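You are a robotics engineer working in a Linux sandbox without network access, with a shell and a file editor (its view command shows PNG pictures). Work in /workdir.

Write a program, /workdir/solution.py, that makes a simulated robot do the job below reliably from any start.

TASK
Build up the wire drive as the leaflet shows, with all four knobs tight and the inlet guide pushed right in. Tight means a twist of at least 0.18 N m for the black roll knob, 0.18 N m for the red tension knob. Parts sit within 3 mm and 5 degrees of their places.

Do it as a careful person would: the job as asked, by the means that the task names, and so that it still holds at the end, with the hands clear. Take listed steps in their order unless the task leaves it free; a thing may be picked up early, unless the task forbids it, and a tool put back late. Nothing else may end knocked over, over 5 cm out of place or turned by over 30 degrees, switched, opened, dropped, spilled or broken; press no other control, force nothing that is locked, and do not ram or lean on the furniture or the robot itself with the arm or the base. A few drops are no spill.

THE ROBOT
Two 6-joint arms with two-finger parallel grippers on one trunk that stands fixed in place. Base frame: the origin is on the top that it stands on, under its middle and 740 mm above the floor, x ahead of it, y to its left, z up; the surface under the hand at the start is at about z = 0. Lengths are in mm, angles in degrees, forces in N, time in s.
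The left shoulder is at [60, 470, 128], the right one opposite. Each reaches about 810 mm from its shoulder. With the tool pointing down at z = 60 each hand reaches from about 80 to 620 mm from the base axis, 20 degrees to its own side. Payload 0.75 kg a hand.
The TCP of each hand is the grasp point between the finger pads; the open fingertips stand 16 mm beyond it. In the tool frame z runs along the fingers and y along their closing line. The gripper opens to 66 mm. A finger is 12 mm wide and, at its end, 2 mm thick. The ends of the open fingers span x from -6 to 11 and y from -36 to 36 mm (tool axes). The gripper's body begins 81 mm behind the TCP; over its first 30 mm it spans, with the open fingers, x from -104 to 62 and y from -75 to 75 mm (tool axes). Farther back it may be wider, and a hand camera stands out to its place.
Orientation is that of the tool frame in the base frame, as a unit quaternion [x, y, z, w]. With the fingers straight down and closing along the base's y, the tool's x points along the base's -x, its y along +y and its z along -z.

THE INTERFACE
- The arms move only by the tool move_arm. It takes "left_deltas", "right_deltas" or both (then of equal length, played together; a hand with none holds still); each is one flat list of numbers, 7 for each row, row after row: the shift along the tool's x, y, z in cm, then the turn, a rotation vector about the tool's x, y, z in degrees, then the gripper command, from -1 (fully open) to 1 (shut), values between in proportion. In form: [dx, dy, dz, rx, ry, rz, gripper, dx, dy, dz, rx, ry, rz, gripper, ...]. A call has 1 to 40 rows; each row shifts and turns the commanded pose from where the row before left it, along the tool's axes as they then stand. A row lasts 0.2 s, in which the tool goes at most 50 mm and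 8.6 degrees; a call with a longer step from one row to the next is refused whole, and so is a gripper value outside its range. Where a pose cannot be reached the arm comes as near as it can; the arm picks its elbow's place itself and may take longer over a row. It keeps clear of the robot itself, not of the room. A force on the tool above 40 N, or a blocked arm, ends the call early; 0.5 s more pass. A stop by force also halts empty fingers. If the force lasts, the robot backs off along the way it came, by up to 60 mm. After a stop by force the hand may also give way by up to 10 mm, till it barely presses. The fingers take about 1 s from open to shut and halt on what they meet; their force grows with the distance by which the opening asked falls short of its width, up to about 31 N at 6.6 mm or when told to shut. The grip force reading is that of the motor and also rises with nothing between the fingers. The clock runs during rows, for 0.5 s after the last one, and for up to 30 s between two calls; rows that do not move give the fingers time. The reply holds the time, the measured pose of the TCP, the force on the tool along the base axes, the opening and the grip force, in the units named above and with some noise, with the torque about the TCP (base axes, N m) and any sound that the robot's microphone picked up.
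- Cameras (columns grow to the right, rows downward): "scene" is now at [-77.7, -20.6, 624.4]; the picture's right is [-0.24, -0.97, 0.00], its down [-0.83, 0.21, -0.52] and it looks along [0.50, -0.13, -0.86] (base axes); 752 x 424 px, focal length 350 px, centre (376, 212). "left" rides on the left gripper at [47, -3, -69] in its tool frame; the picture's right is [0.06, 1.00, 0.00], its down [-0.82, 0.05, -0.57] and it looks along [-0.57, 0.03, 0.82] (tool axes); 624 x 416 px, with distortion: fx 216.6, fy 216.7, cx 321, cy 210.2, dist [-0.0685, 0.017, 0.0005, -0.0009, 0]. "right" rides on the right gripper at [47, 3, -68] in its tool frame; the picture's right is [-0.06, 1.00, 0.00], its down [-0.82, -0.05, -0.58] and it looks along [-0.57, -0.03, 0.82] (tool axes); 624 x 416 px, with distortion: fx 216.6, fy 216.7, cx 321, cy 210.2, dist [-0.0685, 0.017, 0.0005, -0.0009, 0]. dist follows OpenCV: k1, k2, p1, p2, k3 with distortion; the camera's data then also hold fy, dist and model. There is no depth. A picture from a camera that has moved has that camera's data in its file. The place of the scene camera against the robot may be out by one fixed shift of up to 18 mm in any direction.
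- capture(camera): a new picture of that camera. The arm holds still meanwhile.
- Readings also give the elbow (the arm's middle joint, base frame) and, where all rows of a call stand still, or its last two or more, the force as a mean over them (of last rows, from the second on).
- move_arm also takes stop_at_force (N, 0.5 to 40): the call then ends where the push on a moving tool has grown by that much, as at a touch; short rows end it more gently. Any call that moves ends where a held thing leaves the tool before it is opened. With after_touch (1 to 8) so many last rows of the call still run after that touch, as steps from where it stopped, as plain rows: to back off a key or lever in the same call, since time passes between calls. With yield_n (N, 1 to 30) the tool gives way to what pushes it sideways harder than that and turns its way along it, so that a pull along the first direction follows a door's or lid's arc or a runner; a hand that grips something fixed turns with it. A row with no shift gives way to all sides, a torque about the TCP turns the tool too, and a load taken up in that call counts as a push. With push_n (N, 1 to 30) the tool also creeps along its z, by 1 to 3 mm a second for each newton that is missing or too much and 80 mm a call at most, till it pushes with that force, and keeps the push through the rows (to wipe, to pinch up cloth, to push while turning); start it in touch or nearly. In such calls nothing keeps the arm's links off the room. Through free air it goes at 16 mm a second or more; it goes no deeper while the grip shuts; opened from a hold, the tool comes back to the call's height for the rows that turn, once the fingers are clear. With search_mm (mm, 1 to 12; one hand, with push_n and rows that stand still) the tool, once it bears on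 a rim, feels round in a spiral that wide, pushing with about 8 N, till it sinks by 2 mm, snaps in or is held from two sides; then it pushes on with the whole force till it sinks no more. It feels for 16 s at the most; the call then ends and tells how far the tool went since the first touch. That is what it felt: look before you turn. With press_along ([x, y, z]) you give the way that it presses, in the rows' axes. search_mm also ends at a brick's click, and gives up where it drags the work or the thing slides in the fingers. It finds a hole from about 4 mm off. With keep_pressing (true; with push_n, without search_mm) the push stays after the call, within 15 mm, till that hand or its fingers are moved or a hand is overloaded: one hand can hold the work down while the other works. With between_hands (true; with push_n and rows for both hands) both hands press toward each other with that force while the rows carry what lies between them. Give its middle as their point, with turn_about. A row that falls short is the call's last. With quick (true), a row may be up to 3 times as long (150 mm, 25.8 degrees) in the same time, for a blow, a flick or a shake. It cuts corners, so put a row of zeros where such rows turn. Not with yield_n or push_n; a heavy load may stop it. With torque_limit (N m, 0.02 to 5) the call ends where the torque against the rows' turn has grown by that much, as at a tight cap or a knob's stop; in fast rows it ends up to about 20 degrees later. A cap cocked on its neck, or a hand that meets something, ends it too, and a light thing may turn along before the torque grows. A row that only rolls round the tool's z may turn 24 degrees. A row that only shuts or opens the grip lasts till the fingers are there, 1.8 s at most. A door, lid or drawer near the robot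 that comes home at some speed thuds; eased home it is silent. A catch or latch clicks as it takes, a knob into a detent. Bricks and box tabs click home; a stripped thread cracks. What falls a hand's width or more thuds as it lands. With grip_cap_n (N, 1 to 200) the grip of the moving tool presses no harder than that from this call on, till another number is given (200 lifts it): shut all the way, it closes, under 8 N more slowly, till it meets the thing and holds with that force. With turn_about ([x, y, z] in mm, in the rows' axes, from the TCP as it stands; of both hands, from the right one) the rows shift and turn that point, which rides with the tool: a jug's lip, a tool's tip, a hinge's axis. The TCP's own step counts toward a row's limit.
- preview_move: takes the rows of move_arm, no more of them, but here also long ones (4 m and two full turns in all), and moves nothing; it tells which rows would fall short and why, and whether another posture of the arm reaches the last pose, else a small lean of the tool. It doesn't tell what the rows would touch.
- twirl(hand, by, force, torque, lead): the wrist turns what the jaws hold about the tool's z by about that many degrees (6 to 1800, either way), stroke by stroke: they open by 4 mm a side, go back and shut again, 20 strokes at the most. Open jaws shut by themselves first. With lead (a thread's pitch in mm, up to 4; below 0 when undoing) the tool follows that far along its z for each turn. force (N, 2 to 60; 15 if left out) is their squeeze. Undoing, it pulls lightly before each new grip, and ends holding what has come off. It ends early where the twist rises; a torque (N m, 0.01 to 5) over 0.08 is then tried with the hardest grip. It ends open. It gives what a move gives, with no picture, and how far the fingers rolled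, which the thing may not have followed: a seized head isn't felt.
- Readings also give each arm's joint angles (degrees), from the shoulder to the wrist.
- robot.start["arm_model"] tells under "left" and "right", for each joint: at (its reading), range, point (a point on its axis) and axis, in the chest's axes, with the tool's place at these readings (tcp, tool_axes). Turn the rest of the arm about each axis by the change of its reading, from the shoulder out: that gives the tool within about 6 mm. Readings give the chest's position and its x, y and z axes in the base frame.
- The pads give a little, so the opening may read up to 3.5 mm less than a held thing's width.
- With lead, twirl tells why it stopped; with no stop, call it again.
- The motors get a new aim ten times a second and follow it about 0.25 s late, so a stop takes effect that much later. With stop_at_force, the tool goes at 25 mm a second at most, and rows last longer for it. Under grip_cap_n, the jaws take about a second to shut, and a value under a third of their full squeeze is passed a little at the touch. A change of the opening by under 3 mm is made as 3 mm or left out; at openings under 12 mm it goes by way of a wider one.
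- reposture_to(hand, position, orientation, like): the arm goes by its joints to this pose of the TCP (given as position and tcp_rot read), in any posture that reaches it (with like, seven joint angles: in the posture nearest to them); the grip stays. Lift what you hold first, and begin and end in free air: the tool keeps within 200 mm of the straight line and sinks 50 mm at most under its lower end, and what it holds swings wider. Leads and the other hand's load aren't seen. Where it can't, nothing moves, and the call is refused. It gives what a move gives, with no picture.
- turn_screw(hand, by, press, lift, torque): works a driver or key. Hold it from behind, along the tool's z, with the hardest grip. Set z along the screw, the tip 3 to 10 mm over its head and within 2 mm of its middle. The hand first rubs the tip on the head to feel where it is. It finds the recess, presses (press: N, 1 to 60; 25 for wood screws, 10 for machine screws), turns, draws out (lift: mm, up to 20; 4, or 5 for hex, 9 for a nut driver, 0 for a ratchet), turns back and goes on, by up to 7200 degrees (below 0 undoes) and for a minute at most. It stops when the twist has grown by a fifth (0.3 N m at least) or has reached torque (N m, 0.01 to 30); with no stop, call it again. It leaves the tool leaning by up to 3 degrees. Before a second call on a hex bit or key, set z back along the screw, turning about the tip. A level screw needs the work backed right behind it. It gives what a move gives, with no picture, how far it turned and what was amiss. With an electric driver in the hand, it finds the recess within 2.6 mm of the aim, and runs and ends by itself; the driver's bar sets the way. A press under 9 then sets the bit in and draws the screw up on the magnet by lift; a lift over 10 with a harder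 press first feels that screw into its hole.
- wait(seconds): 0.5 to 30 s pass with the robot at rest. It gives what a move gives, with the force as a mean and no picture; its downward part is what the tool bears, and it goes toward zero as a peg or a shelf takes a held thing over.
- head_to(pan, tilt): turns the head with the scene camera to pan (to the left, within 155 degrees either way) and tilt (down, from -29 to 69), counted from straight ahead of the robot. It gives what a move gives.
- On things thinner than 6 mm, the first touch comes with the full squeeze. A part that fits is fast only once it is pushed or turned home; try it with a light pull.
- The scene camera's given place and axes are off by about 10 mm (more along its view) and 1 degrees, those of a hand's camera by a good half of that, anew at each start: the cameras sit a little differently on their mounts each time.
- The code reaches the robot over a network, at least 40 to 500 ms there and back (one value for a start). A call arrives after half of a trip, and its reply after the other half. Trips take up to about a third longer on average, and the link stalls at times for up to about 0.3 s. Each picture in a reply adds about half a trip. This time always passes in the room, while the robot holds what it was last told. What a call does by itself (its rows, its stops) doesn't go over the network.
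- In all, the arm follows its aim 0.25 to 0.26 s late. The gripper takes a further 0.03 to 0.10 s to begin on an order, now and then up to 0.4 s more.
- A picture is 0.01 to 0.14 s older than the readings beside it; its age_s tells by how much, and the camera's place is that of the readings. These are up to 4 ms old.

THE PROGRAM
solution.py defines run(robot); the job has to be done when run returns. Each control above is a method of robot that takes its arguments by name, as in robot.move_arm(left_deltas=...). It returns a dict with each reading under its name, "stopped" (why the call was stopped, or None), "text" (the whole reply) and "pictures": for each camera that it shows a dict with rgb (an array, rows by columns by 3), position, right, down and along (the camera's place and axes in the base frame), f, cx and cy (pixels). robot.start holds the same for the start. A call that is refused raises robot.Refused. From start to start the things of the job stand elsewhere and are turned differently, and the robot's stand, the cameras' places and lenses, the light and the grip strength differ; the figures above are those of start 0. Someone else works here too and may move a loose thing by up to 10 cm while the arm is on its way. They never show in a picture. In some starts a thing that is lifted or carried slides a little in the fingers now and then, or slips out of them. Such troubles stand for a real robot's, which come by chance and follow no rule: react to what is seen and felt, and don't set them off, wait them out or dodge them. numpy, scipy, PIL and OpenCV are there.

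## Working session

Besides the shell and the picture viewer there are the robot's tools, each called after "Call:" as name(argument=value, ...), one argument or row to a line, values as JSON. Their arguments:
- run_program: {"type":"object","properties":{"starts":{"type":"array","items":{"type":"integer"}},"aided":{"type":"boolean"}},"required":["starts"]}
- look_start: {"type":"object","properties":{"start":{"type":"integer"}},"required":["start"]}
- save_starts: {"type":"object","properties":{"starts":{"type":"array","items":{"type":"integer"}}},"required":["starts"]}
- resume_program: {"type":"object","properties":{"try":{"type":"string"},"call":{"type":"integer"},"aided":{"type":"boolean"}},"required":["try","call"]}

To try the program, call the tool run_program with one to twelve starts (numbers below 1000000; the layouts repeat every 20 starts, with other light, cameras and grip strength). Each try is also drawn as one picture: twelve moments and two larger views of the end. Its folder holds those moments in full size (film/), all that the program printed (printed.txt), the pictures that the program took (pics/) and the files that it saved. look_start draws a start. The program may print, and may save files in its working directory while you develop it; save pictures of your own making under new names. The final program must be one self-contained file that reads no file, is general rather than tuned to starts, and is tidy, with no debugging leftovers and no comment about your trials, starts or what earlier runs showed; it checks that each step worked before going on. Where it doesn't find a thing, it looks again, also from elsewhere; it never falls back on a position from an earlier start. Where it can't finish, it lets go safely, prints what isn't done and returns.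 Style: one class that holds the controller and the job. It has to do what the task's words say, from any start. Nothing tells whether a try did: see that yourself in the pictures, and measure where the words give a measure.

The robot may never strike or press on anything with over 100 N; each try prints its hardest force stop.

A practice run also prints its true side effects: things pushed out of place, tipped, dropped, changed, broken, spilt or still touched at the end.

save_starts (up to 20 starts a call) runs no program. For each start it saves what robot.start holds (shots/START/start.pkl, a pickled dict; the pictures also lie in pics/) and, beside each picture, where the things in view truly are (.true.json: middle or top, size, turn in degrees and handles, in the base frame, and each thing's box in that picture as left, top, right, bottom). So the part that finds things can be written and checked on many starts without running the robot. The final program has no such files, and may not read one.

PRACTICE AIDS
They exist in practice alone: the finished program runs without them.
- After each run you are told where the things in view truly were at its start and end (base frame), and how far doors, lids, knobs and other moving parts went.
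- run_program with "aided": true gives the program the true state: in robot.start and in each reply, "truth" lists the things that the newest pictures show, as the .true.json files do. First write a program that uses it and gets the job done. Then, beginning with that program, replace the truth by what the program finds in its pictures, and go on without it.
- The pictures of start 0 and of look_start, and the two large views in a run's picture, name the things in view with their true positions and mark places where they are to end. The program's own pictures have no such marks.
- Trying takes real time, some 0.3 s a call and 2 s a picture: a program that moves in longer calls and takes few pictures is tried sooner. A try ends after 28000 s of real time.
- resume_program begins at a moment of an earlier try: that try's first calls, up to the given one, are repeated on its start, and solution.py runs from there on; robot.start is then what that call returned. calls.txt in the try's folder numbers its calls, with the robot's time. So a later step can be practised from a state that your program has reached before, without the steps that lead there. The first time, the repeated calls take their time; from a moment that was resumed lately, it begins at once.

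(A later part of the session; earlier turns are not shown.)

```bash
cd /workdir/src; cat b_models.py
```

```text
# ---------------------------------------------------------------- the drive and its parts
#
# The drive's frame lies on the table under the two dowels, x toward the motor and y along the wire.
# A part's frame lies in the plane on which it stands, turned as it is to sit on the drive.

ALONG_X, ALONG_Y = turn('y', 90), turn('x', -90)
PLATE = box((-65, 70), (-100, 100), (40, 50), 'grey', rounding=2.7, weights=(1, 0), step=3)
BLOCKS = [box((-13, 13), (-11, 11), (47, 81), 'grey', at=shift(0, y), rounding=0.8, step=3) for y in (87, -87)]
DRIVE = [PLATE, *BLOCKS,
         rod(5, 97, 98, 'grey', shift(z=69) @ ALONG_Y, show='', holes=[4.3]),
         rod(21, 50, 63, 'grey', shift(-35), show=''),
         rod(3.9, -125, -69, 'brass', shift(z=69) @ ALONG_Y, show='side'),
         box((-60, 65), (-92, 92), (0, 41), 'blue', weights=(0, 0)),
         box((-12, 12), (-114, 114), (0, 7), 'black', weights=(0, 0)),
         rod(23, 60, 131, 'black', shift(0, -20, 24) @ ALONG_X, show='')]
for sign in (1, -1):
    DRIVE += [rod(8.9, 50, 52, 'grey', shift(-20.5, 40 * sign), show='top', weight=0.6),
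              rod(4.9, 52, 74, 'grey', shift(-20.5, 40 * sign), show='side'),
              rod(4, 74, 84, 'grey', shift(-20.5, 40 * sign), show='side'),
              rod(2.4, 50, 60.5, 'grey', shift(0, 9 * sign), show='side foot'),
              rod(3.9, 50, 73.5, 'grey', shift(44, 17 * sign), show='side foot'),
              rod(3.9, 50, 81, 'grey', shift(44, 63 * sign), show='side foot')]
LEAFLET = [box((0, 4), (-215, 215), (0, 330), 'white', at=turn('y', 35))]

LYING = shift(z=8) @ turn('x', 90)
HEXAGON = [(9.15 * np.cos(a), 9.15 * np.sin(a)) for a in np.arange(6) * np.pi / 3]
SHAPES = {
    'centre guide': [box((-7.9, 7.9), (-16.9, 16.9), (0, 33.9), 'white', rounding=0.7, step=2)],
    'gear': [rod(21.1, 0, 10.9, 'steel', weight=0.3), rod(10.85, 10.9, 22, 'steel', holes=[5.1]),
             rod(9.87, 22, 23, 'steel', show='top', holes=[6.1])],
    'feed roll': [rod(19.9, 0, 13.7, 'blue', rounding=0.3, holes=[11.45])],
    'black knob': [rod(14.4, 4.9, 16.9, 'black', weight=0.4), rod(13.7, 16.9, 17.9, 'black', show='top', weight=0.5),
                   rod(12.25, 17.9, 20, 'black', show='top'), rod(9, 0, 4.9, 'black', show='')],
    'pressure arm': [box((-11.9, 11.9), (-33.9, 33.9), (0, 22), 'light', rounding=0.4,
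                         holes=[(0, 23, 4.2), (0, -23, 4.2)]),
                     rod(14.9, 12.5, 25.7, 'black', shift(-27.3), show='side top', rounding=0.5),
                     rod(5, 25.7, 27.5, 'light', shift(-27.3), show='top'),
                     box((-37.6, -11.9), (-11.8, 11.8), (0, 12.5), 'light', weights=(0.4, 0))],
    'red knob': [rod(13, 5.3, 23.85, 'red', weight=0.4), rod(12.55, 23.85, 26.05, 'red', show='top', weight=0.5),
                 rod(11.1, 26.05, 28, 'red', show='top'), rod(9, 0, 5.3, 'red', show='')],
    'inlet guide': [prism(HEXAGON, -18, 0, 'brass', LYING, rounding=0.1, step=1.5),
                    rod(3.8, 0, 23, 'brass', LYING, show='side'), rod(2.1, 23, 28.8, 'brass', LYING, show='top')],
}
PERIOD = dict.fromkeys(SHAPES, 0) | {'centre guide': 180, 'pressure arm': 360, 'inlet guide': 360}
# The dark markings on the centre guide, which are its seam, the wire's mouths and the dowel holes: for each
# a point, the normal of the face, and the way from the point to plain ground on either side.
MARKINGS = np.array([marking for s in (1, -1) for marking in (
    *[((7.9 * s, y, 14), (s, 0, 0), (0, 0, 3)) for y in (-8, 0, 8)],
    ((0, 16.9 * s, 19), (0, s, 0), (5, 0, 0)), ((0, 9 * s, 0), (0, 0, -1), (5, 0, 0)))])
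ROLLED_INLET = placed(SHAPES['inlet guide'], LYING @ turn('z', 30) @ inv(LYING))
# The share of a part's edges that a picture shows when nothing is amiss.
CLEARNESS = {'centre guide': 0.9, 'gear': 0.6, 'feed roll': 0.87, 'black knob': 0.62, 'pressure arm': 0.85,
             'red knob': 0.75, 'inlet guide': 0.8}

# The fingers' edges in the tool frame, for the finger on the +y side of a shut gripper.
FINGER_EDGES = [((5, 0, 16.56), (0, 0, 16.44), (0, -1, 1)),
                ((-3.81, 0.57, 10), (-18.32, 4.62, -30), (-1, -1, 0)),
                ((9.34, 3.84, 12), (14.1, 14.43, -12), (1, 0.3, 0))]
FINGER_OUTLINE = [(8.4, 0, 16.6), (8.4, 1.9, 16.6), (14.1, 14.4, -12), (14.1, 40, -12), (14.1, 90, -12),
                  (-30, 70, -60), (-31, 8.1, -65), (-18.3, 4.6, -30), (-1.5, 0, 16.5)]


# Sections of a finger: z, from x, to x, thickness.
FINGER_SECTIONS = [(-70, -25, 25, 27), (-45, -28, 28, 27), (-25, -16.5, 18, 20), (-12, -12, 14, 14.4),
                   (0, -7.4, 11.7, 9.1), (8, -4.6, 10, 5.6), (16.5, -1.5, 8.4, 2)]
FINGERTIPS = shift(3.4, 0, 16.5)
# Ways in which a part may have slid between the fingers.
SLIDES = [shift(x, 0, z) @ FINGERTIPS @ turn('y', pitch) @ inv(FINGERTIPS)
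          for x in (0, -4, 4) for z in (0, -4, 4) for pitch in range(-35, 36, 7) if abs(pitch) < 15 or z == 0]


def hand_points(opening):
    """Points on the hand's surface in the tool frame, and the room that each should be given."""
    sections = np.array(FINGER_SECTIONS)
    points = []
    for z in (16.5, 12, 8, 4, 0, -6, -12, -18, -25, -35, -45, -58, -70):
        x0, x1, thick = (np.interp(z, sections[:, 0], column) for column in sections.T[1:])
        points += [(x, side * (opening / 2 + y), z) for x in np.linspace(x0, x1, 3)
                   for y in (0.1 * (16.5 - z), thick) for side in (1, -1)]
    points += [(x, y, -81) for x in range(-36, 63, 14) for y in range(-75, 76, 15)]
    points += [(x, y, -81) for x in range(-104, -40, 17) for y in range(-30, 31, 15)]
    points += [(-104, y, -125) for y in (-30, 0, 30)]
    points += [(x, y, z) for x, z in ((42, -58), (55, -59), (68, -60), (68, -85)) for y in (-15, 0, 15)]
    points = np.array(points, float)
    return points, np.interp(points[:, 2], (-80, 16.5), (8, 0))


def grip_at(x, y, z, heading, pitch, tips=FINGERTIPS):
    """A part's pose in the tool frame, held with the fingertips at that point of it."""
    lifted = shift(x, y, z + 5 * abs(np.sin(np.radians(pitch))))
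    return inv(lifted @ turn('z', heading) @ turn('y', pitch) @ DOWN @ inv(tips))


def grips(x, y, z, headings, width, cost=0.0, fits=True, skews=(0,)):
    return [dict(pose=grip_at(x, y, z, heading, pitch), width=width, cost=cost + (pitch / 20) ** 2,
                 fits=fits and -30 < pitch < 20, skews=skews)
            for heading in headings for pitch in (0, -12, -24, -33, -41, 15, 28, 40)]


def knob_grips(z, width):
    """A knob is screwed on only when it is held on the axis of the wrist."""
    on_axis = dict(pose=grip_at(0, 0, z, 0, 0, shift(z=16.5)), width=width, cost=0, fits=True, skews=(0,))
    return [on_axis] + grips(0, 0, z - 1, [0], width, fits=False)


def clear_of_hand(kind, grip):
    return gap_to(placed(SHAPES[kind], grip['pose']), hand_points(grip['width'] + 13)[0]).min() > 1.5


# The ways to hold each part: its pose in the tool frame, its width there, a cost, whether it can be fitted so,
# the angles by which the hand may come askew, because the fingers turn a flat-sided part as they shut,
# and the step in which the grip can be spun round the part.
SKEWS = (0, -15, 15)
GRIPS = {'centre guide': grips(0, 0, 17, [90], 15.8, skews=SKEWS) + grips(0, 0, 17, [0], 33.8, 0.5, skews=(0, -8, 8)),
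         'gear': grips(0, 0, 12.5, [0], 21.6),
         'feed roll': grips(0, 0, 2.5, [0], 39.8),
         'black knob': knob_grips(8, 28.8),
         'pressure arm': (grips(0, 28, 5, [90, 270], 23.8, skews=SKEWS) + grips(0, -28, 5, [90, 270], 23.8, skews=SKEWS)
                          + grips(-27.3, 0, 14, [0, 180], 29.8, 2, fits=False)),
         'red knob': knob_grips(9, 26),
         'inlet guide': (grips(0, 11.5, 2.5, [90, 270], 18.3, skews=SKEWS)
                         + grips(0, -5.4, 2.5, [0, 180], 46.8, 3, fits=False))}
GRIPS = {kind: [dict(grip, spin=PERIOD[kind] or 15) for grip in ways if clear_of_hand(kind, grip)]
         for kind, ways in GRIPS.items()}

# How a part may lie after a fall: the point and width at which it is then gripped, what it shows from below,
# the heading of the axis about which it has toppled, and the leans at which it comes to rest.
WASHER = rod(9.1, -2, 0.1, 'brass', DOWN, holes=[4.3], show='top')
ARM_UNDERSIDE = [rod(4.3, -1, 0, 'light', shift(0, y) @ DOWN, show='', holes=[4.2]) for y in (23, -23)]
FALLS = [('centre guide', (0, 0, 17), 33.8, [], 0, (90, 180)),
         ('centre guide', (0, 0, 17), 15.8, [], 90, (90,)),
         ('gear', (0, 0, 5.5), 42.2, [rod(18, -1, 0, 'steel', DOWN, show='', holes=[5.1])], 0, (25, 90, 133, 180)),
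         ('feed roll', (0, 0, 6.9), 39.8, [rod(19, -1, 0, 'blue', DOWN, show='', holes=[11.45])], 0, (25, 90)),
         ('black knob', (0, 0, 11), 28.8, [WASHER], 0, (42, 90, 140, 180)),
         ('pressure arm', (-27.3, 0, 18), 29.8, ARM_UNDERSIDE, 0, (90, 171)),
         ('red knob', (0, 0, 14.5), 26, [WASHER], 0, (90, 139, 180))]
UPRIGHT = {kind: kind for kind in SHAPES}
RIGHTING = 78  # How far a hand can tip a part between taking it off the table and setting it down.


def add_fallen(kind, waist, width, underside, axis, lean):
    """Makes a kind of its own of a way in which a part may lie, with grips to move it and to tip it back."""
    name, angle = '%s leaning by %d about %d' % (kind, lean, axis), min(lean, RIGHTING)
    shape = placed(SHAPES[kind] + underside, turn('y', lean) @ turn('z', axis) @ inv(shift(*waist)))
    before, after = (-hull(placed(shape, turn('y', -tipped)))[:, 2].min() for tipped in (0, angle))
    UPRIGHT[name], SHAPES[name], CLEARNESS[name] = kind, placed(shape, shift(z=before)), CLEARNESS[kind]
    PERIOD[name], GRIPS[name] = PERIOD[kind] if lean == 180 else 360, []
    tipping = [(0, 0.42 * angle), (0, 0.51 * angle), (180, -0.49 * angle), (180, -0.58 * angle)]
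    moving = [(0, -36), (0, -8), (180, -8), (180, 28)] + [(90, -8), (270, -8), (90, -30), (270, -30)] * (lean == 90)
    ends = np.percentile(hull(shape)[:, 0], (0, 100))
    for heading, pitch in tipping + moving:
        x, across = (ends.mean(), np.ptp(ends)) if heading % 180 else (0, width)
        tool = shift(x, 0, max(before, 9.5)) @ turn('z', heading) @ turn('y', pitch) @ DOWN
        pose = shift(3.4, 0, 11.5) @ inv(tool)
        grip = dict(pose=pose, width=across, cost=heading % 180 / 45, fits=False, skews=(0, -10, 10),
                    spin=PERIOD[name] or 15)
        if (heading, pitch) in tipping:
            grip['tipped'] = dict(grip, pose=pose @ shift(z=before) @ turn('y', angle) @ shift(z=-after), spin=15)
        GRIPS[name] += [grip] * int(clear_of_hand(name, grip))


for *fall, leans in FALLS:
    for lean in leans:
        add_fallen(*fall, lean)

# A part that lies anyhow on the drive is handled as a mere lump.
LUMP = 'lump'
UPRIGHT[LUMP], SHAPES[LUMP], CLEARNESS[LUMP], PERIOD[LUMP] = LUMP, [rod(22, 0, 25, 'grey', show='')], 1, 0

# The ways for the centre guide to lie, with their turns, that only its markings tell apart.
ON_FACE, UPSIDE_DOWN, ON_END = (name for name in SHAPES if name != UPRIGHT[name] == 'centre guide')
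LOOK_ALIKES = [[('centre guide', 0), (UPSIDE_DOWN, 0), (ON_END, 90), (ON_END, 270)],
               [(ON_FACE, angle) for angle in range(0, 360, 90)]]

# The leaflet's steps: the part, its seat on the drive, the way out of the seat, and how far out the part comes free.
UP, LEFT = np.array([0, 0, 1.0]), np.array([0, 1.0, 0])
LIFT = 35 * UP
STEPS = [dict(kind=kind, seat=seat, out=out, depth=depth) for kind, seat, out, depth in [
    ('centre guide', shift(z=50), UP, 10.5),
    *[('gear', shift(-20.5, y, 52), UP, 32) for y in (40, -40)],
    *[('feed roll', shift(-20.5, y, 63), UP, 12) for y in (40, -40)],
    *[('black knob', shift(-20.5, y, 75), UP, 9) for y in (40, -40)],
    *[('pressure arm', shift(44, y, 50), UP, 31) for y in (40, -40)],
    *[('red knob', shift(44, y, 72), UP, 9) for y in (63, -63)],
    ('inlet guide', shift(0, 98, 61), LEFT, 29)]]


def shape_of(part):
    return placed(SHAPES[part['kind']], part['pose'])


def middle_of(part):
    return hull(shape_of(part)).mean(0, keepdims=True)


def in_workspace(part):
    """Whether a part lies within the arms' reach, and not where the robot's own feet stand."""
    place = middle_of(part)[0, :2]
    return np.hypot(*place) > 60 and 115 < min(np.hypot(*(place - shoulder(hand)[:2])) for hand in SIDE) < 700


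def overlap(a, b):
    """Whether two sightings of parts claim the same piece of the table."""
    def reaches_into(part, other):
        inner = [(corners + corners.mean(0)) / 2 for corners in (hull([solid]) for solid in shape_of(part))]
        return gap_to(shape_of(other), middle_of(part))[0] < 4 or gap_to(shape_of(other), np.vstack(inner)).min() < 0
    return apart(a['pose'], b['pose']) < 90 and (reaches_into(a, b) or reaches_into(b, a))
```

```bash
cd /workdir/src; sed -n 1,360p e_job.py
```

```text
    def begin(self):
        """Finds the drive, the leaflet and the parts, and learns how the arms truly stand."""
        for hand in SIDE:
            self.move(hand, self.rest_pose(hand))
        for pan, tilt in HEAD_POSES:
            self.now = self.robot.head_to(pan=pan, tilt=tilt)
            view = self.look('scene')
            drive, score = find_drive(view)
            self.note('drive %.2f' % score, 'leaflet %.2f' % find_leaflet(view)[1])
            if score > 0.25:
                break
        else:
            raise RuntimeError('the drive is not in sight')
        self.state[:4] = *drive[:3, 3], yaw_of(drive)
        self.scenery = placed(LEAFLET, find_leaflet(view)[0]) + [find_wall(view)]
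        for hand in SIDE:
            self.calibrate(hand)
            self.park(hand)
        self.scene_error = shift(*(self.drive()[:2, 3] - drive[:2, 3] - [3, 0]))
        self.scenery = placed(self.scenery, self.scene_error)
        self.survey()

    # ------------------------------------------------------------ the loose parts

    def see_standing(self, view, kind, pose, colour, screens):
        """A part on the table as its edges show it near that pose, scored by its colours and edges."""
        leaning = UPRIGHT[kind] not in (kind, 'centre guide') and PERIOD[kind]
        doubt = spread(2, 2, 1.5, 2, 5, 8) if leaning else spread(2, 2, 0.7, 0.3, 0.3, 6 if PERIOD[kind] else 0.01)
        best = pose, 0.0
        for x, y in ((0, 0), (2, 0), (-2, 0), (0, 2), (0, -2)):
            best = max(best, self.see_shape(view, kind, shift(x, y) @ pose, doubt, screens), key=lambda fit: fit[1])
            if best[1] > 0.9 * CLEARNESS[kind] or colour < 0.5:
                break
        pose, clearness = best[0] if leaning else levelled(best[0]), min(1.1, best[1] / CLEARNESS[kind])
        if UPRIGHT[kind] in self.troubled & {'centre guide'} and apart(pose, view['pose']) < 220:
            kind, pose = read_markings(view, kind, pose)
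        return dict(kind=kind, pose=pose, clearness=clearness, score=colour * clearness)

    def notice(self, view, wanted=None):
        """Brings the list of loose parts up to date with this picture; the wanted one stays only if it is seen."""
        def credible(part):
            expected = wanted is not None and part['kind'] == wanted['kind'] and overlap(part, wanted)
            least = 0.28 if UPRIGHT[part['kind']] in lost else 0.42
            plain = part['clearness'] > 0.55 if expected else part['clearness'] > 0.7 and part['score'] > least
            return plain and in_workspace(part) and gap_to(built + self.scenery, middle_of(part))[0] > 5
        built, eye = placed(DRIVE + self.fitted, self.drive()), view['pose'][:3, 3]
        view['clear'] = view['free'] & ~covered(view, built + self.scenery)
        if wanted is not None and all(ray_entry(solid, eye, middle_of(wanted)) > 1 for solid in built):
            view['clear'] |= view['free'] & covered(view, shape_of(wanted))
        needed, lost = {step['kind'] for step in self.steps}, self.missing() & self.troubled
        sought = [kind for kind in SHAPES if kind in needed or UPRIGHT[kind] in needed & self.troubled]
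        sought = [kind for kind in sought if kind not in (UPSIDE_DOWN, ON_END)]
        found, kept = find_parts(view, sought, 0.3 if lost else 0.4), []
        for part in self.loose:
            kind, shown = part['kind'], seen_at(view, view['clear'], hull(shape_of(part))).mean()
            if part is wanted or shown > 0.9 and np.linalg.norm(middle_of(part) - eye) < 1.8 * eye[2]:
                turns = (0, -10, 10) if PERIOD[kind] else (0,)
                matches = [best_match(view, kind, part['pose'] @ turn('z', angle), 9, turns)
                           for angle in ((0, 180) if kind == 'pressure arm' else (0,))]
                found += [(kind, pose, max(colour, 0.5 + colour / 10)) for pose, colour in matches if colour > 0.15]
                if part is wanted or max(colour for _, colour in matches) < 0.25:
                    continue
            kept.append(part)
        seen = list(filter(credible, (self.see_standing(view, *sighting, built) for sighting in found)))
        if wanted: self.note('loose', [(p['kind'], p['pose'][:3, 3], round(yaw_of(p['pose'])), round(p['score'], 2)) for p in sorted(seen, key=lambda p: -p['score']) if overlap(p, wanted)][:1])
        kept = [part for part in kept if not any(new['kind'] == part['kind'] and overlap(new, part) for new in seen)]
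        self.loose = []
        for part in sorted(kept + seen, key=lambda p: -p['score'] - 0.3 * (UPRIGHT[p['kind']] == 'pressure arm')):
            if not any(overlap(part, other) for other in self.loose):
                self.loose.append(part)

    def forget(self, part):
        self.loose = [other for other in self.loose if not overlap(part, other)]

    def missing(self):
        """The kinds of which fewer parts are known than are still needed."""
        needed = [step['kind'] for step in self.steps]
        known = [UPRIGHT[part['kind']] for part in self.loose if part['kind'] in needed or part['score'] > 0.5]
        return {kind for kind in needed if known.count(kind) < needed.count(kind)}

    def survey(self, thorough=False):
        """Looks the table over with the head, and then with the hands for as long as parts are missing."""
        for hand in SIDE:
            self.park(hand)
        self.notice(self.look('scene'))
        self.note('survey', self.missing(), [(p['kind'][:7], *p['pose'][:2, 3].round(), round(p['score'], 2)) for p in self.loose])
        for hand in SIDE:
            for x, y, heading in SURVEY_VIEWS:
                if (thorough or self.missing()) and self.visit(hand, [x, -y * SIDE[hand], 0], heading, 60, 300):
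                    self.notice(self.look(hand))
                    self.note('survey', hand, x, y, self.missing(), len(self.loose))
            self.park(hand)

    def see_shape(self, view, kind, pose, doubt, screens=(), reach=5):
        """Fits a part's edges in the picture; returns its pose and the share of them that was found."""
        def fit(shape):
            return fit_edges(view, lambda at: visible_edges(view, shape, at, hidden),
                             inv(view['pose']) @ pose, doubt, (), (reach, 3, 2, 2))
        hidden = placed(screens, inv(pose))
        shapes = [SHAPES[kind]] + [ROLLED_INLET] * (kind == 'inlet guide')
        found, _, share = max(map(fit, shapes), key=lambda result: result[2])
        return view['pose'] @ found, share

    def see_loose(self, hand, part):
        """Looks at a part from nearby; returns it as now seen, or None if it is not there."""
        self.notice(self.look(hand), part)
        return next((other for other in self.loose if other['kind'] == part['kind']
                     and np.linalg.norm(middle_of(other) - middle_of(part)) < 25), None)

    def holds(self, hand):
        return self.held[hand] is not None and -5 < self.width(hand) - self.held[hand]['width'] < 3

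    def see_held(self, hand, view):
        """Finds how the held part sits in the fingers; returns whether the picture shows it."""
        if not self.holds(hand):
            raise RuntimeError('the part is not in the fingers')
        part, tool = self.held[hand], view['pose'] @ inv(self.mount(hand))
        kind = part['kind']
        doubt = spread_at(spread(2, 0.5, 1.5, 1, 0.7 if 'knob' in kind else 3, 1.5), part['grip'])
        screens = placed(BLOCKS, self.drive())
        pose, share = self.see_shape(view, kind, tool @ part['grip'], doubt, screens)
        if share < 0.8 * CLEARNESS[kind]:
            fits = [self.see_shape(view, kind, tool @ slide @ part['grip'], doubt, screens) for slide in SLIDES]
            pose, share = max([(pose, share)] + [fit for fit in fits if fit[1] > share + 0.12], key=lambda fit: fit[1])
        self.note('held', kind, 'share %.2f' % share, untwist(inv(tool) @ pose @ inv(part['grip'])), 'w', self.width(hand))
        if share < 0.6 * CLEARNESS[kind]:
            return False
        part['grip'] = inv(tool) @ pose
        return True

    def outward(self, step):
        """The way out of the step's seat, in the base's axes."""
        return self.drive()[:3, :3] @ step['out']

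    def see_seated(self, plan, step):
        """Whether the step's part is seen on its seat; if so, the plan gets the seat and the part's gap from it."""
        kind, out, view = step['kind'], self.outward(step), self.look(plan['hand'])
        drive = self.see_drive(plan['hand'], view, placed(SHAPES[kind], self.drive() @ step['seat']))
        seat, fits = drive @ step['seat'], []
        for gap in np.arange(0, step['depth'], 3.5):
            play = 0.3 + gap / 10
            doubt = spread(0.3, 0.3, 2.3, play, play, 12 if kind == 'inlet guide' else play)
            fits.append(self.see_shape(view, kind, shift(*out * gap) @ seat,
                                       spread_at(doubt, inv(LYING)) if kind == 'inlet guide' else doubt,
                                       placed(self.fitted + BLOCKS, drive), 4))
        pose, share = max(fits, key=lambda fit: fit[1])
        middle = hull(SHAPES[kind]).mean(0)
        miss = apply(pose, middle) - apply(seat, middle)
        self.note('seated %.1f share %.2f' % (miss @ out, share))
        if share < 0.66 * CLEARNESS[kind]:
            return False
        plan['seat'], plan['gap'] = shift(*miss - (miss @ out) * out) @ seat, miss @ out
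        return True

    # ------------------------------------------------------------ choosing how to hold a part

    def strain(self, hand, tool):
        """A cost for a pose of the tool that grows near the ends of the arm's range."""
        q = self.solve(hand, tool, 3)
        if q is None:
            return np.inf
        return (max(0, 55 - q[2]) / 15 + max(0, 42 - q[2]) / 4 + max(0, abs(q[5]) - 120) / 30
                + max(0, q[2] - 140) / 4 + max(0, q[0] - 73) / 2 + max(0, 25 - q[4]) / 5)

    def stances(self, hand, grip, pose, way, obstacles, taking=False):
        """The tool's poses with their costs, cheapest first, in which it can hold a part there and leave that way."""
        found = []
        for angle in range(0, 360, grip['spin']):
            square = pose @ turn('z', angle) @ inv(grip['pose'])
            pivot = shift(*(square @ FINGERTIPS)[:3, 3])
            for skew in grip['skews'] if taking else (0,):
                tool = pivot @ turn('z', skew) @ inv(pivot) @ square
                cost = (self.strain(hand, tool) + self.strain(hand, shift(*way) @ tool)) / 2 + abs(skew) / 3
                cost += sum(apart(tool, other) < 25 and askew(tool, other) < 20 for other in self.tried) ** 2
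                found += [(cost, tool)] * int(cost < np.inf)
        if not found:
            return []
        room = np.minimum(*[self.room([shift(*way * share) @ tool for _, tool in found], grip['width'] + 9, obstacles)
                            for share in (0, 0.5)])
        return sorted([(cost + max(0, 6 - gap) / 2, tool) for (cost, tool), gap in zip(found, room) if gap > -0.5],
                      key=lambda stance: stance[0])

    def options(self, kind, pose, way, obstacles, among=None):
        """The stances of each hand and grip (by its number) that can hold a part there; all of them to take it."""
        keys = [(hand, n) for hand in SIDE for n in range(len(GRIPS[kind]))] if among is None else among
        found = {(hand, n): self.stances(hand, GRIPS[kind][n], pose, way, obstacles, among is None) for hand, n in keys}
        return {key: stances for key, stances in found.items() if stances}

    def seat_options(self, step):
        among = [(hand, n) for hand in SIDE for n, grip in enumerate(GRIPS[step['kind']]) if grip['fits']]
        options = self.options(step['kind'], self.drive() @ step['seat'], self.outward(step) * (step['depth'] + 8),
                               self.obstacles(), among)
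        return {key: [(2 * cost, tool) for cost, tool in stances] for key, stances in options.items()}

    def take_options(self, part):
        return self.options(part['kind'], part['pose'], LIFT, self.obstacles(part))

    @staticmethod
    def pairings(part, takes, puts, cost=0.0):
        """A plan for each hand and grip that can both take the part and put it."""
        ways, cost = GRIPS[part['kind']], cost + 10 * max(0, 0.6 - part['score'])
        return [dict(part=part, hand=hand, grip=ways[n], takes=takes[hand, n], puts=puts[hand, n],
                     cost=cost + ways[n]['cost'] + takes[hand, n][0][0] + puts[hand, n][0][0])
                for hand, n in takes if (hand, n) in puts]

    @staticmethod
    def free_spots(kind, obstacles, near):
        """Poses on the table, the nearest first, at which a part would stand well clear of other things."""
        corners = hull(SHAPES[kind])
        places = np.mgrid[140:480:20, -340:341:20, 10:11].reshape(3, -1).T
        places = places[gap_to(obstacles, places) > np.linalg.norm(np.ptp(corners, axis=0)[:2]) / 2 + 30]
        spots = []
        for place in places[np.argsort(np.linalg.norm(places - near, axis=1))]:
            if all(np.linalg.norm(place - other) > 40 for other in spots):
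                spots.append(place)
        return [shift(x, y) @ turn('z', angle) @ shift(*-corners.mean(0)[:2])
                for x, y, _ in spots for angle in range(0, PERIOD[kind] or 1, 45)]

    def detours(self, part, seats, avoid=()):
        """Plans that set the part down at a free place from which it can be brought to its seat."""
        takes, obstacles, plans = self.take_options(part), self.obstacles(part), []
        for spot in self.free_spots(part['kind'], [*obstacles, *avoid], [220, 0, 0]) if takes else ():
            onward = self.pairings(part, self.options(part['kind'], spot, LIFT, obstacles, seats), seats)
            if onward:
                puts = self.options(part['kind'], spot, LIFT, obstacles, takes)
                plans += self.pairings(part, takes, puts, 5 + min(plan['cost'] for plan in onward))
            if len(plans) > 60:
                break
        return [dict(plan, staging=True) for plan in plans]

    def rightings(self, part):
        """Plans that tip a fallen part toward upright, or first move it to where that can be done."""
        obstacles, puts = self.obstacles(part), {}
        spots = self.free_spots(part['kind'], obstacles, [280, 0, 0])
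        spots = [spot for spot in spots if spot[0, 3] > 190 and yaw_of(spot) == 0][:12]
        for hand in SIDE:
            for n, grip in enumerate(GRIPS[part['kind']]):
                stances = [stance for spot in spots * ('tipped' in grip)
                           for stance in self.stances(hand, grip['tipped'], spot, LIFT, obstacles)]
                if stances:
                    puts[hand, n] = sorted(stances, key=lambda stance: stance[0])
        plans = self.pairings(part, self.take_options(part), puts)
        return [dict(plan, staging=True) for plan in plans] + self.detours(part, puts)

    def clearings(self, part):
        """Plans that move a neighbour out of the way of a part."""
        plans, hemmed = [], len(self.take_options(part))
        for other in self.loose:
            steps = [step for step in self.steps if step['kind'] == other['kind']]
            if other is not part and steps and apart(other['pose'], part['pose']) < 150:
                gain = len(self.options(part['kind'], part['pose'], LIFT, self.obstacles(part, other))) - hemmed
                cost = apart(other['pose'], part['pose']) / 20 + 10 * (gain == 0)
                detours = self.detours(other, self.seat_options(steps[0]), [rod(110, 0, 20, 'wood', part['pose'])])
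                plans += [dict(plan, cost=plan['cost'] + cost) for plan in detours]
        return plans

    def allowed(self, hand, stances):
        """The first of the stances that the arm can take without meeting the robot itself."""
        self.park(OTHER[hand])
        for _, tool in stances[:6]:
            path = self.path(hand, self.raised(hand, tool, 150), 120)
            if self.robot_allows(hand, path + self.path(hand, tool, 60, path[-1])):
                return tool
        return None

    def first_allowed(self, plans):
        for plan in sorted(plans, key=lambda plan: plan['cost'])[:10]:
            plan['take'] = self.allowed(plan['hand'], plan['takes'])
            plan['put'] = None if plan['take'] is None else self.allowed(plan['hand'], plan['puts'])
            if plan['put'] is not None:
                return plan
        return None

    def choose(self, step):
        """The best plan that brings a part to the step's seat, or helps toward that; None if there is none."""
        seats, parts = self.seat_options(step), [part for part in self.loose if part['kind'] == step['kind']][:3]
        fallen = [part for part in self.loose if part['kind'] != step['kind'] == UPRIGHT[part['kind']]][:2]
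        direct = [plan for part in parts for plan in self.pairings(part, self.take_options(part), seats)]
        return (self.first_allowed([plan for plan in direct if plan['cost'] < 5])
                or self.first_allowed(direct + [plan for part in parts for plan in self.detours(part, seats)])
                or self.first_allowed([plan for part in fallen for plan in self.rightings(part)])
                or self.first_allowed([plan for part in parts + fallen for plan in self.clearings(part)]))

    # ------------------------------------------------------------ taking and setting down

    def grasp(self, hand, kind, grip, tool):
        """Lowers the open fingers round a part and shuts them on it."""
        free = True
        if self.tool(hand)[2, 3] > tool[2, 3] + 12:
            self.set_jaws(hand, grip['width'] + 13)
            self.settle(hand, self.above(hand, tool, 28), 1.5, 2)
            free = self.move(hand, self.above(hand, tool, 4), 8, stop_at_force=20)
        if free:
            self.settle(hand, tool, 0.9, 7)
        self.note('at grasp', untwist(inv(tool) @ self.tool(hand)))
        if not free or apart(tool, self.tool(hand)) > 5.5:
            self.relax(hand)
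            self.rise(hand)
            raise RuntimeError('the fingers met something on their way down')
        self.set_jaws(hand, 0, hold=2)
        seen = inv(self.tool(hand)) @ tool @ grip['pose']
        width = max(12, self.width(hand)) if kind == LUMP else grip['width']
        self.held[hand] = dict(kind=kind, width=width, meant=grip, on_seat=False,
                               grip=shift(y=(grip['pose'] - seen)[1, 3]) @ seen)
        if not self.holds(hand):
            raise RuntimeError('the fingers did not get hold of the part')

    def take(self, plan):
        """Picks the part up; returns False if it no longer lies as the plan has it."""
        hand, grip = plan['hand'], plan['grip']
        self.tried.append(plan['take'])
        self.set_jaws(hand, grip['width'] + 26)
        self.travel(hand, shift(*LIFT) @ plan['take'])
        part = self.see_loose(hand, plan['part'])
        if part is None:
            return False
        stances = self.stances(hand, grip, part['pose'], LIFT, self.obstacles(part), True)
        tools = [tool for _, tool in stances if apart(tool, plan['take']) < 20
                 and askew(tool, plan['take']) < (15 if PERIOD[part['kind']] else 8)]
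        if not tools:
            return False
        self.grasp(hand, part['kind'], grip, tools[0])
        self.forget(part)
        self.move(hand, shift(z=20) @ tools[0], 6, hold=2)
        if not plan.get('staging'):
            self.check_grip(hand, self.look(hand))
        return True

    def check_grip(self, hand, view):
        """Makes sure that the held part is seen, and has not slid too far in the fingers to be fitted."""
        if not self.see_held(hand, view):
            raise RuntimeError('it does not show how the part sits in the fingers')
        part = self.held[hand]
        slid = inv(part['meant']['pose']) @ part['grip']
        aside, lean = (3, 5) if 'knob' in part['kind'] else (12, 16)
        if np.hypot(*slid[:2, 3]) > aside or tilt_of(slid) > lean:
            raise RuntimeError('the part sits badly in the fingers')

    def rise(self, hand):
        self.move(hand, self.raised(hand, self.tool(hand), self.tool(hand)[2, 3] + LIFT[2]), 8, hold=2)

    def let_go(self, hand):
        """Takes the push off the part, opens the fingers a little and lifts them clear."""
        self.relax(hand)
        self.set_jaws(hand, self.width(hand) + 10, hold=2)
        self.held[hand] = None
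        self.rise(hand)

    def set_down(self, hand, tool):
        """Puts the held part on the table, with the tool in that pose."""
        self.travel(hand, shift(*LIFT) @ tool)
        part = self.held[hand]
        self.see_held(hand, self.look(hand))
        lowest = hull(placed(SHAPES[part['kind']], tool @ part['grip']))[:, 2].min()
        self.move(hand, shift(z=8 - lowest) @ tool, 8, stop_at_force=20)
        self.move(hand, shift(z=-1 - lowest) @ tool, 2, stop_at_force=15)
        place = self.tool(hand) @ part['grip']
        self.note('set down', untwist(self.tool(hand) @ part['grip']), self.now[hand + '_wrist_force'])
        self.let_go(hand)
        if tilt_of(place) > 45 or part['kind'] == LUMP:  # The part now lies in a new way.
```

```bash
cd /workdir/src; sed -n 360,707p e_job.py
```

```text
        if tilt_of(place) > 45 or part['kind'] == LUMP:  # The part now lies in a new way.
            return self.notice(self.look(hand))
        self.loose.append(dict(kind=part['kind'], pose=shift(z=-place[2, 3]) @ levelled(place), score=0.9))
        self.see_loose(hand, self.loose[-1])

    def put_aside(self, hand):
        """Sets the held part down at the nearest free place."""
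        part, obstacles = self.held[hand], self.obstacles()
        for spot in self.free_spots(part['kind'], obstacles, self.tool(hand)[:3, 3]):
            stances = self.stances(hand, part['meant'], spot, LIFT, obstacles)
            tool = self.allowed(hand, [stance for stance in stances if stance[0] < 1.5])
            if tool is not None:
                return self.set_down(hand, tool)
        raise RuntimeError('there is no place to set the part down')

    def empty_hands(self):
        """Leaves both hands empty and clear of the things."""
        for hand in SIDE:
            if self.holds(hand) and not self.held[hand]['on_seat']:
                self.put_aside(hand)
            elif self.held[hand] is not None:
                self.let_go(hand)

    def lump_plans(self, lump):
        """Plans that take a lump, given by its points in the drive's frame, across a narrow place near its middle."""
        plans, obstacles = [], self.obstacles()
        for heading, along in product(range(0, 180, 15), (0, -10, 10, -20, 20)):
            pose = shift(*lump.mean(0)[:2], lump[:, 2].min() - 2) @ turn('z', heading) @ shift(along)
            points = apply(inv(pose), lump)
            strip = points[abs(points[:, 0]) < 10]
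            if len(strip) < 0.25 * len(lump) or np.ptp(strip[:, 1]) > 50:
                continue
            pose, width = self.drive() @ pose @ shift(y=strip[:, 1].max() - np.ptp(strip[:, 1]) / 2), np.ptp(strip[:, 1])
            for hand, depth in product(SIDE, (8, 3)):
                for grip in grips(0, 0, max(2.5, strip[:, 2].mean() - depth), [0], width + 2)[:3]:
                    takes = [(cost, tool) for cost, tool in self.stances(hand, dict(grip, spin=180), pose, LIFT, obstacles)
                             if self.room([tool], width - 6, obstacles)[0] > 0]
                    cost = grip['cost'] + abs(along) / 6 + width / 4 - depth / 3
                    plans += [dict(hand=hand, grip=dict(grip, spin=15), takes=takes, puts=takes, cost=cost + takes[0][0])] if takes else []
        return plans

    def clear_drive(self, kind):
        """Looks the drive over for a part that has fallen onto it, and sets it on the table; returns whether it did."""
        hand, views = 'left' if self.state[1] > 0 else 'right', []
        self.park(OTHER[hand])
        self.set_jaws(hand, 66)
        for view in self.tour(hand):
            drive = self.see_drive(hand, view, [])
            views.append(dict(view, pose=inv(drive) @ view['pose']))
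        lump = find_stray(views, kind, DRIVE + self.fitted)
        self.note('lump', len(lump), lump.mean(0) if len(lump) else '', np.ptp(lump, axis=0) if len(lump) else '')
        plan = self.first_allowed(self.lump_plans(lump)) if len(lump) > 40 else None
        if plan is None:
            return False
        hand, tool = plan['hand'], plan['take']
        self.note('lump plan', hand, 'cost %.1f' % plan['cost'], 'w %.0f' % plan['grip']['width'], untwist(inv(self.drive()) @ tool @ DOWN))
        self.tried.append(tool)
        self.travel(hand, shift(*LIFT) @ tool)
        self.set_jaws(hand, 66)
        tool = inv(self.drive()) @ tool
        self.grasp(hand, LUMP, plan['grip'], self.see_drive(hand, self.look(hand), []) @ tool)
        self.note('lump held', self.width(hand))
        self.rise(hand)
        self.put_aside(hand)
        return True

    # ------------------------------------------------------------ fitting

    def aim(self, hand, step):
        """Looks at the held part and the drive; returns the part's seat, turned as the part is held."""
        view, part = self.look(hand), self.held[hand]
        self.check_grip(hand, view)
        drive = self.see_drive(hand, view, placed(SHAPES[part['kind']], self.tool(hand) @ part['grip']))
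        seat = drive @ step['seat']
        angle, period = yaw_of(inv(seat) @ self.tool(hand) @ part['grip']), PERIOD[part['kind']]
        return seat @ turn('z', angle - (wrap(angle, period) if period else 0))

    def lead(self, hand, step, seat, gap, pace=6, **options):
        """Brings the held part to that distance from its seat."""
        self.move(hand, shift(*self.outward(step) * gap) @ seat @ inv(self.held[hand]['grip']), pace, **options)

    def offset(self, hand, step, seat):
        """How far the held part still is from its seat, and how far its leading end lies to the side."""
        end = [0, -28.8, 8] if step['kind'] == 'inlet guide' else [0, 0, 0]
        miss = apply(self.tool(hand) @ self.held[hand]['grip'], end) - apply(seat, end)
        return miss @ self.outward(step), np.linalg.norm(np.cross(miss, self.outward(step)))

    def line_up(self, hand, step, seat):
        """Brings the part to the mouth of its seat, always from one side, so that friction plays no tricks."""
        for attempt in range(8):
            if attempt:
                self.lead(hand, step, seat, step['depth'] + 9)
            for gap in step['depth'] + np.array([5, 1.5]):
                if self.offset(hand, step, seat)[0] > gap + 0.8:
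                    self.lead(hand, step, seat, gap)
            self.note('lined', untwist(inv(seat) @ self.tool(hand) @ self.held[hand]['grip']), '%.1f' % self.offset(hand, step, seat)[1])
            gap, aside = self.offset(hand, step, seat)
            if gap > step['depth'] + 8 and self.outward(step) @ self.now[hand + '_wrist_force'] > 10:
                self.back_out(hand, step, 15)
                raise RuntimeError('something is in the way of the seat')
            if aside < 0.8 + 0.1 * attempt:
                break

    def back_out(self, hand, step, distance):
        """Takes the push off the held part and draws it straight back."""
        self.relax(hand)
        for share in (1, 0.7, 0.4):
            goal = shift(*self.outward(step) * distance * share) @ self.tool(hand)
            if self.solve(hand, goal, 1) is not None:
                return self.move(hand, goal, 6)

    def hover(self, plan, step):
        """Brings the hand to where it has the seat before it, well clear of the drive."""
        tool = shift(*self.outward(step) * (step['depth'] + 8)) @ plan['put']
        self.travel(plan['hand'], self.raised(plan['hand'], tool, tool[2, 3] + 12))

    def stand_over(self, plan, step, higher=0):
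        """Brings the empty hand over the seat and what may stand on it, and opens it wide."""
        height = plan['put'][2, 3] + LIFT[2] + plan.get('gap', step['depth']) * step['out'][2] + higher
        self.travel(plan['hand'], self.raised(plan['hand'], plan['put'], height))
        self.set_jaws(plan['hand'], plan['grip']['width'] + 26)

    def inspect(self, plan, step):
        """Looks for the step's part on its seat, from several places if need be; returns whether it is there."""
        self.park(OTHER[plan['hand']])
        for higher in (0, 25):
            self.stand_over(plan, step, higher)
            if self.see_seated(plan, step):
                return True
        self.set_jaws(plan['hand'], 66)
        return any(self.visit(plan['hand'], (self.drive() @ step['seat'])[:3, 3], heading, 60, 170)
                   and self.see_seated(plan, step) for heading in (0, 60, 120))

    def is_cocked(self, hand, step, seat):
        """Looks at the held part after a push; returns whether it has caught by an edge and swung in the fingers."""
        seen = self.see_held(hand, self.look(hand))
        if step['kind'] in ('gear', 'inlet guide') or self.offset(hand, step, seat)[0] < 2.5:
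            return False  # A long bore keeps its part straight.
        return not seen or tilt_of(inv(seat) @ self.tool(hand) @ self.held[hand]['grip']) > 16

    def start_thread(self, hand):
        """Gives a knob its first turn; returns whether it then holds against a light pull."""
        self.press(hand, -UP, 3, self.rolling(hand, np.linspace(self.roll(hand), STROKE[1], 16)[1:]))
        before = self.tool(hand)
        self.press(hand, UP, 5, hold=6)
        self.note('pulled %.1f' % (self.tool(hand) - before)[2, 3], self.now[hand + '_wrist_force'])
        return self.holds(hand) and (self.tool(hand) - before)[2, 3] < 3

    def enter(self, plan, step):
        """Starts the held part on its seat."""
        hand = plan['hand']
        self.tried.append(plan['put'])
        for attempt in range(5):
            self.hover(plan, step)
            self.lead(hand, step, self.aim(hand, step), step['depth'] + 8)
            seat = plan['seat'] = self.aim(hand, step)
            self.line_up(hand, step, seat)
            if step['out'] is LEFT:
                self.lead(hand, step, seat, step['depth'] - 7, 2, stop_at_force=15)
            if 'knob' in step['kind'] and attempt == 0:
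                self.press(hand, -UP, 4, hold=6)
            else:
                self.press(hand, -self.outward(step), 8, search_mm=3 if attempt < 2 else 6)
            cocked = self.is_cocked(hand, step, seat)
            self.note('pressed', untwist(inv(seat) @ self.tool(hand) @ self.held[hand]['grip']), self.now[hand + '_wrist_force'])
            gap = self.offset(hand, step, seat)[0]
            if self.start_thread(hand) if 'knob' in step['kind'] else gap < 0.62 * step['depth'] and not cocked:
                self.held[hand]['on_seat'], plan['gap'] = True, gap
                return
            self.back_out(hand, step, max(0, step['depth'] + 10 - self.offset(hand, step, seat)[0]))
        raise RuntimeError('the part does not go onto its seat')

    def regrip(self, plan, step):
        """Takes hold of a part that stands on its seat."""
        hand = plan['hand']
        self.see_seated(plan, step)
        tool = shift(*(plan['seat'] - plan['put'] @ plan['grip']['pose'])[:3, 3]) @ plan['put']
        self.grasp(hand, step['kind'], plan['grip'], shift(*plan['gap'] * self.outward(step)) @ tool)
        self.held[hand]['on_seat'] = True
        plan['seat'] = tool @ plan['grip']['pose']

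    def feel_for(self, plan, step):
        """Shuts the fingers where a part would be that stands on its seat; returns whether they meet it."""
        plan.setdefault('gap', step['depth'] / 2)
        self.stand_over(plan, step)
        try:
            self.regrip(plan, step)
        except RuntimeError:
            self.empty_hands()
        return self.holds(plan['hand'])

    def work_home(self, plan, step):
        """Pushes a started part home; a round one is turned to and fro, and the inlet guide pushed firmly."""
        hand = plan['hand']
        if not self.holds(hand):
            self.regrip(plan, step)
        seat, firm = plan['seat'], step['kind'] == 'inlet guide'
        turns = np.array([4, 8, 12, 8, 4, 0, -4, -8, -12, -8, -4, 0]) * (not PERIOD[step['kind']])
        for force in (14, 20) if firm else (5, 8, 10):
            gap = self.offset(hand, step, seat)[0]
            if gap < 1.5 and not firm:
                break
            if gap > 3 and tilt_of(inv(seat) @ self.tool(hand) @ self.held[hand]['grip']) > 2 and not firm:
                self.relax(hand)
                self.lead(hand, step, seat, gap, 2, stop_at_force=20)
            grip = self.held[hand]['grip']
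            path = [self.solve(hand, self.tool(hand) @ grip @ turn('z', angle) @ inv(grip), 0) for angle in turns]
            self.press(hand, -self.outward(step), force, [q for q in path if q is not None])
            if self.is_cocked(hand, step, seat):
                self.back_out(hand, step, step['depth'] + 10 - self.offset(hand, step, seat)[0])
                self.held[hand]['on_seat'] = False
                del plan['gap']
                raise RuntimeError('the part is cocked on its seat')
            self.note('worked', force, untwist(inv(seat) @ self.tool(hand) @ self.held[hand]['grip']), self.now[hand + '_wrist_force'])
        plan['gap'] = max(0, self.offset(hand, step, seat)[0])
        self.let_go(hand)
        if not (self.inspect(plan, step) or self.feel_for(plan, step)) or plan['gap'] > (2 if firm else 2.8):
            raise RuntimeError('the part is not found to be home')
        self.empty_hands()

    def tighten(self, hand):
        """Turns a knob on in small steps, till it is amply tight or the fingers slip; returns the highest twist."""
        start, peak = self.tool(hand), 0.0
        for _ in range(14):
            self.roll_to(hand, self.roll(hand) + 4, 2, hold=2)
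            felt = -np.dot(self.now[hand + '_moment'], self.tool(hand)[:3, 2])
            self.note('  twist %.2f' % felt, 'roll %.0f' % self.roll(hand), 'drift %.1f' % apart(start, self.tool(hand)))
            slipping = apart(start, self.tool(hand)) > 1.3 or TIGHT + TWIST_DOUBT < peak > felt + 0.03
            peak = max(peak, felt)
            if peak > TIGHT + 1.6 * TWIST_DOUBT or slipping or self.roll(hand) > STROKE[1]:
                break
        return peak

    def screw_home(self, plan, step):
        """Turns a started knob down, stroke by stroke, till it is tight."""
        hand = plan['hand']
        self.relax(hand)
        for _ in range(14):
            self.set_jaws(hand, plan['grip']['width'] + 11, hold=1)
            self.held[hand] = None
            if not self.roll_to(hand, STROKE[0]):
                raise RuntimeError('the open fingers met something')
            self.regrip(plan, step)
            start = self.tool(hand)
            free = self.roll_to(hand, STROKE[1], 23 if plan['gap'] > 2.2 else 14, torque_limit=0.12)
            self.note('stroke', 'roll %.0f' % self.roll(hand), self.now[hand + '_wrist_force'], self.width(hand), self.now[hand + '_grasp_force'], 'drift %.1f' % apart(start, self.tool(hand)))
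            plan['gap'] = max(0, plan['gap'] - THREAD_PITCH * (self.roll(hand) - STROKE[0]) / 360)
            if not free:
                if self.holds(hand) and plan['gap'] < 2.5 and self.tighten(hand) > TIGHT + TWIST_DOUBT:
                    return self.let_go(hand)
                self.relax(hand)
            if not self.holds(hand) or np.hypot(*(self.tool(hand) - start)[:2, 3]) > 3:
                raise RuntimeError('the fingers slipped on the knob')
        raise RuntimeError('the knob does not get tight')

    # ------------------------------------------------------------ the job

    def fetch(self, step):
        """Gets the step's part into a hand that can fit it; returns the plan, or None if there is none."""
        surveys = 0
        for _ in range(18):
            if self.missing():
                self.survey()
            if step['kind'] in self.missing() & self.troubled and self.clear_drive(step['kind']):
                continue
            plan = self.choose(step)
            if plan is None:
                self.note('no plan')
                if surveys == 3:
                    break
                self.troubled.add(step['kind'])
                self.survey(thorough=surveys == 1)
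                surveys += 1
                continue
            self.note('plan', plan['hand'], plan['part']['kind'], 'cost %.1f' % plan['cost'], 'STAGE' if plan.get('staging') else 'fit', 'tilt %.0f' % tilt_of(plan['take'] @ DOWN), plan['take'][:3, 3], plan['put'][:3, 3])
            if not self.take(plan):
                continue
            if plan.get('staging'):
                self.set_down(plan['hand'], plan['put'])
                continue
            if 'knob' in step['kind']:
                roll = SIDE[plan['hand']] * self.solve(plan['hand'], plan['put'], -5)[5]
                plan['put'] = plan['put'] @ turn('z', STROKE[0] - roll)
            return plan
        return None

    def is_started(self, plan, step):
        """After a setback: whether a part has got onto the step's seat. If so, the hand is brought to it."""
        if 'gap' not in plan:
            if self.missing():
                self.survey()
            if step['kind'] not in self.missing():
                return False
        if not self.inspect(plan, step):
            return 'seat' in plan and self.feel_for(plan, step)
        self.stand_over(plan, step)
        return True

    def install(self, step):
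        """Fits the step's part and sees that it is home, trying anew after each setback."""
        plan, self.tried = None, []
        for _ in range(10):
            try:
                self.empty_hands()
                if plan is None or not self.is_started(plan, step):
                    plan = None
                    plan = self.fetch(step)
                    if plan is None:
                        break
                    self.enter(plan, step)
                return self.screw_home(plan, step) if 'knob' in step['kind'] else self.work_home(plan, step)
            except (RuntimeError, self.robot.Refused) as setback:
                print('%s: %s' % (step['kind'], setback))
                self.troubled.add(step['kind'])
                self.note('SETBACK')
        raise RuntimeError('the %s could not be fitted' % step['kind'])

    def build(self):
        try:
            self.begin()
            self.carry_on()
        except (RuntimeError, self.robot.Refused) as setback:
            print('Stopped: %s.' % setback)
        self.withdraw()

    def carry_on(self):
        while self.steps:
            step = self.steps[0]
            self.note('== STEP', step['kind'], step['seat'][:3, 3], 't=%.0f' % self.now['time_s'])
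            self.install(step)
            self.fitted += placed(SHAPES[step['kind']], step['seat'])
            self.steps.pop(0)

    def withdraw(self):
        """Lets go of what is held, takes the hands away and tells how the job stands."""
        for action in (self.empty_hands, lambda: self.park('left'), lambda: self.park('right')):
            try:
                action()
            except (RuntimeError, self.robot.Refused) as setback:
                print('While withdrawing: %s.' % setback)
        left = ', '.join(step['kind'] for step in self.steps)
        print('Not fitted: %s.' % left if left else 'The drive is built.')

    def note(self, *words):
        print('  ', *words)
```

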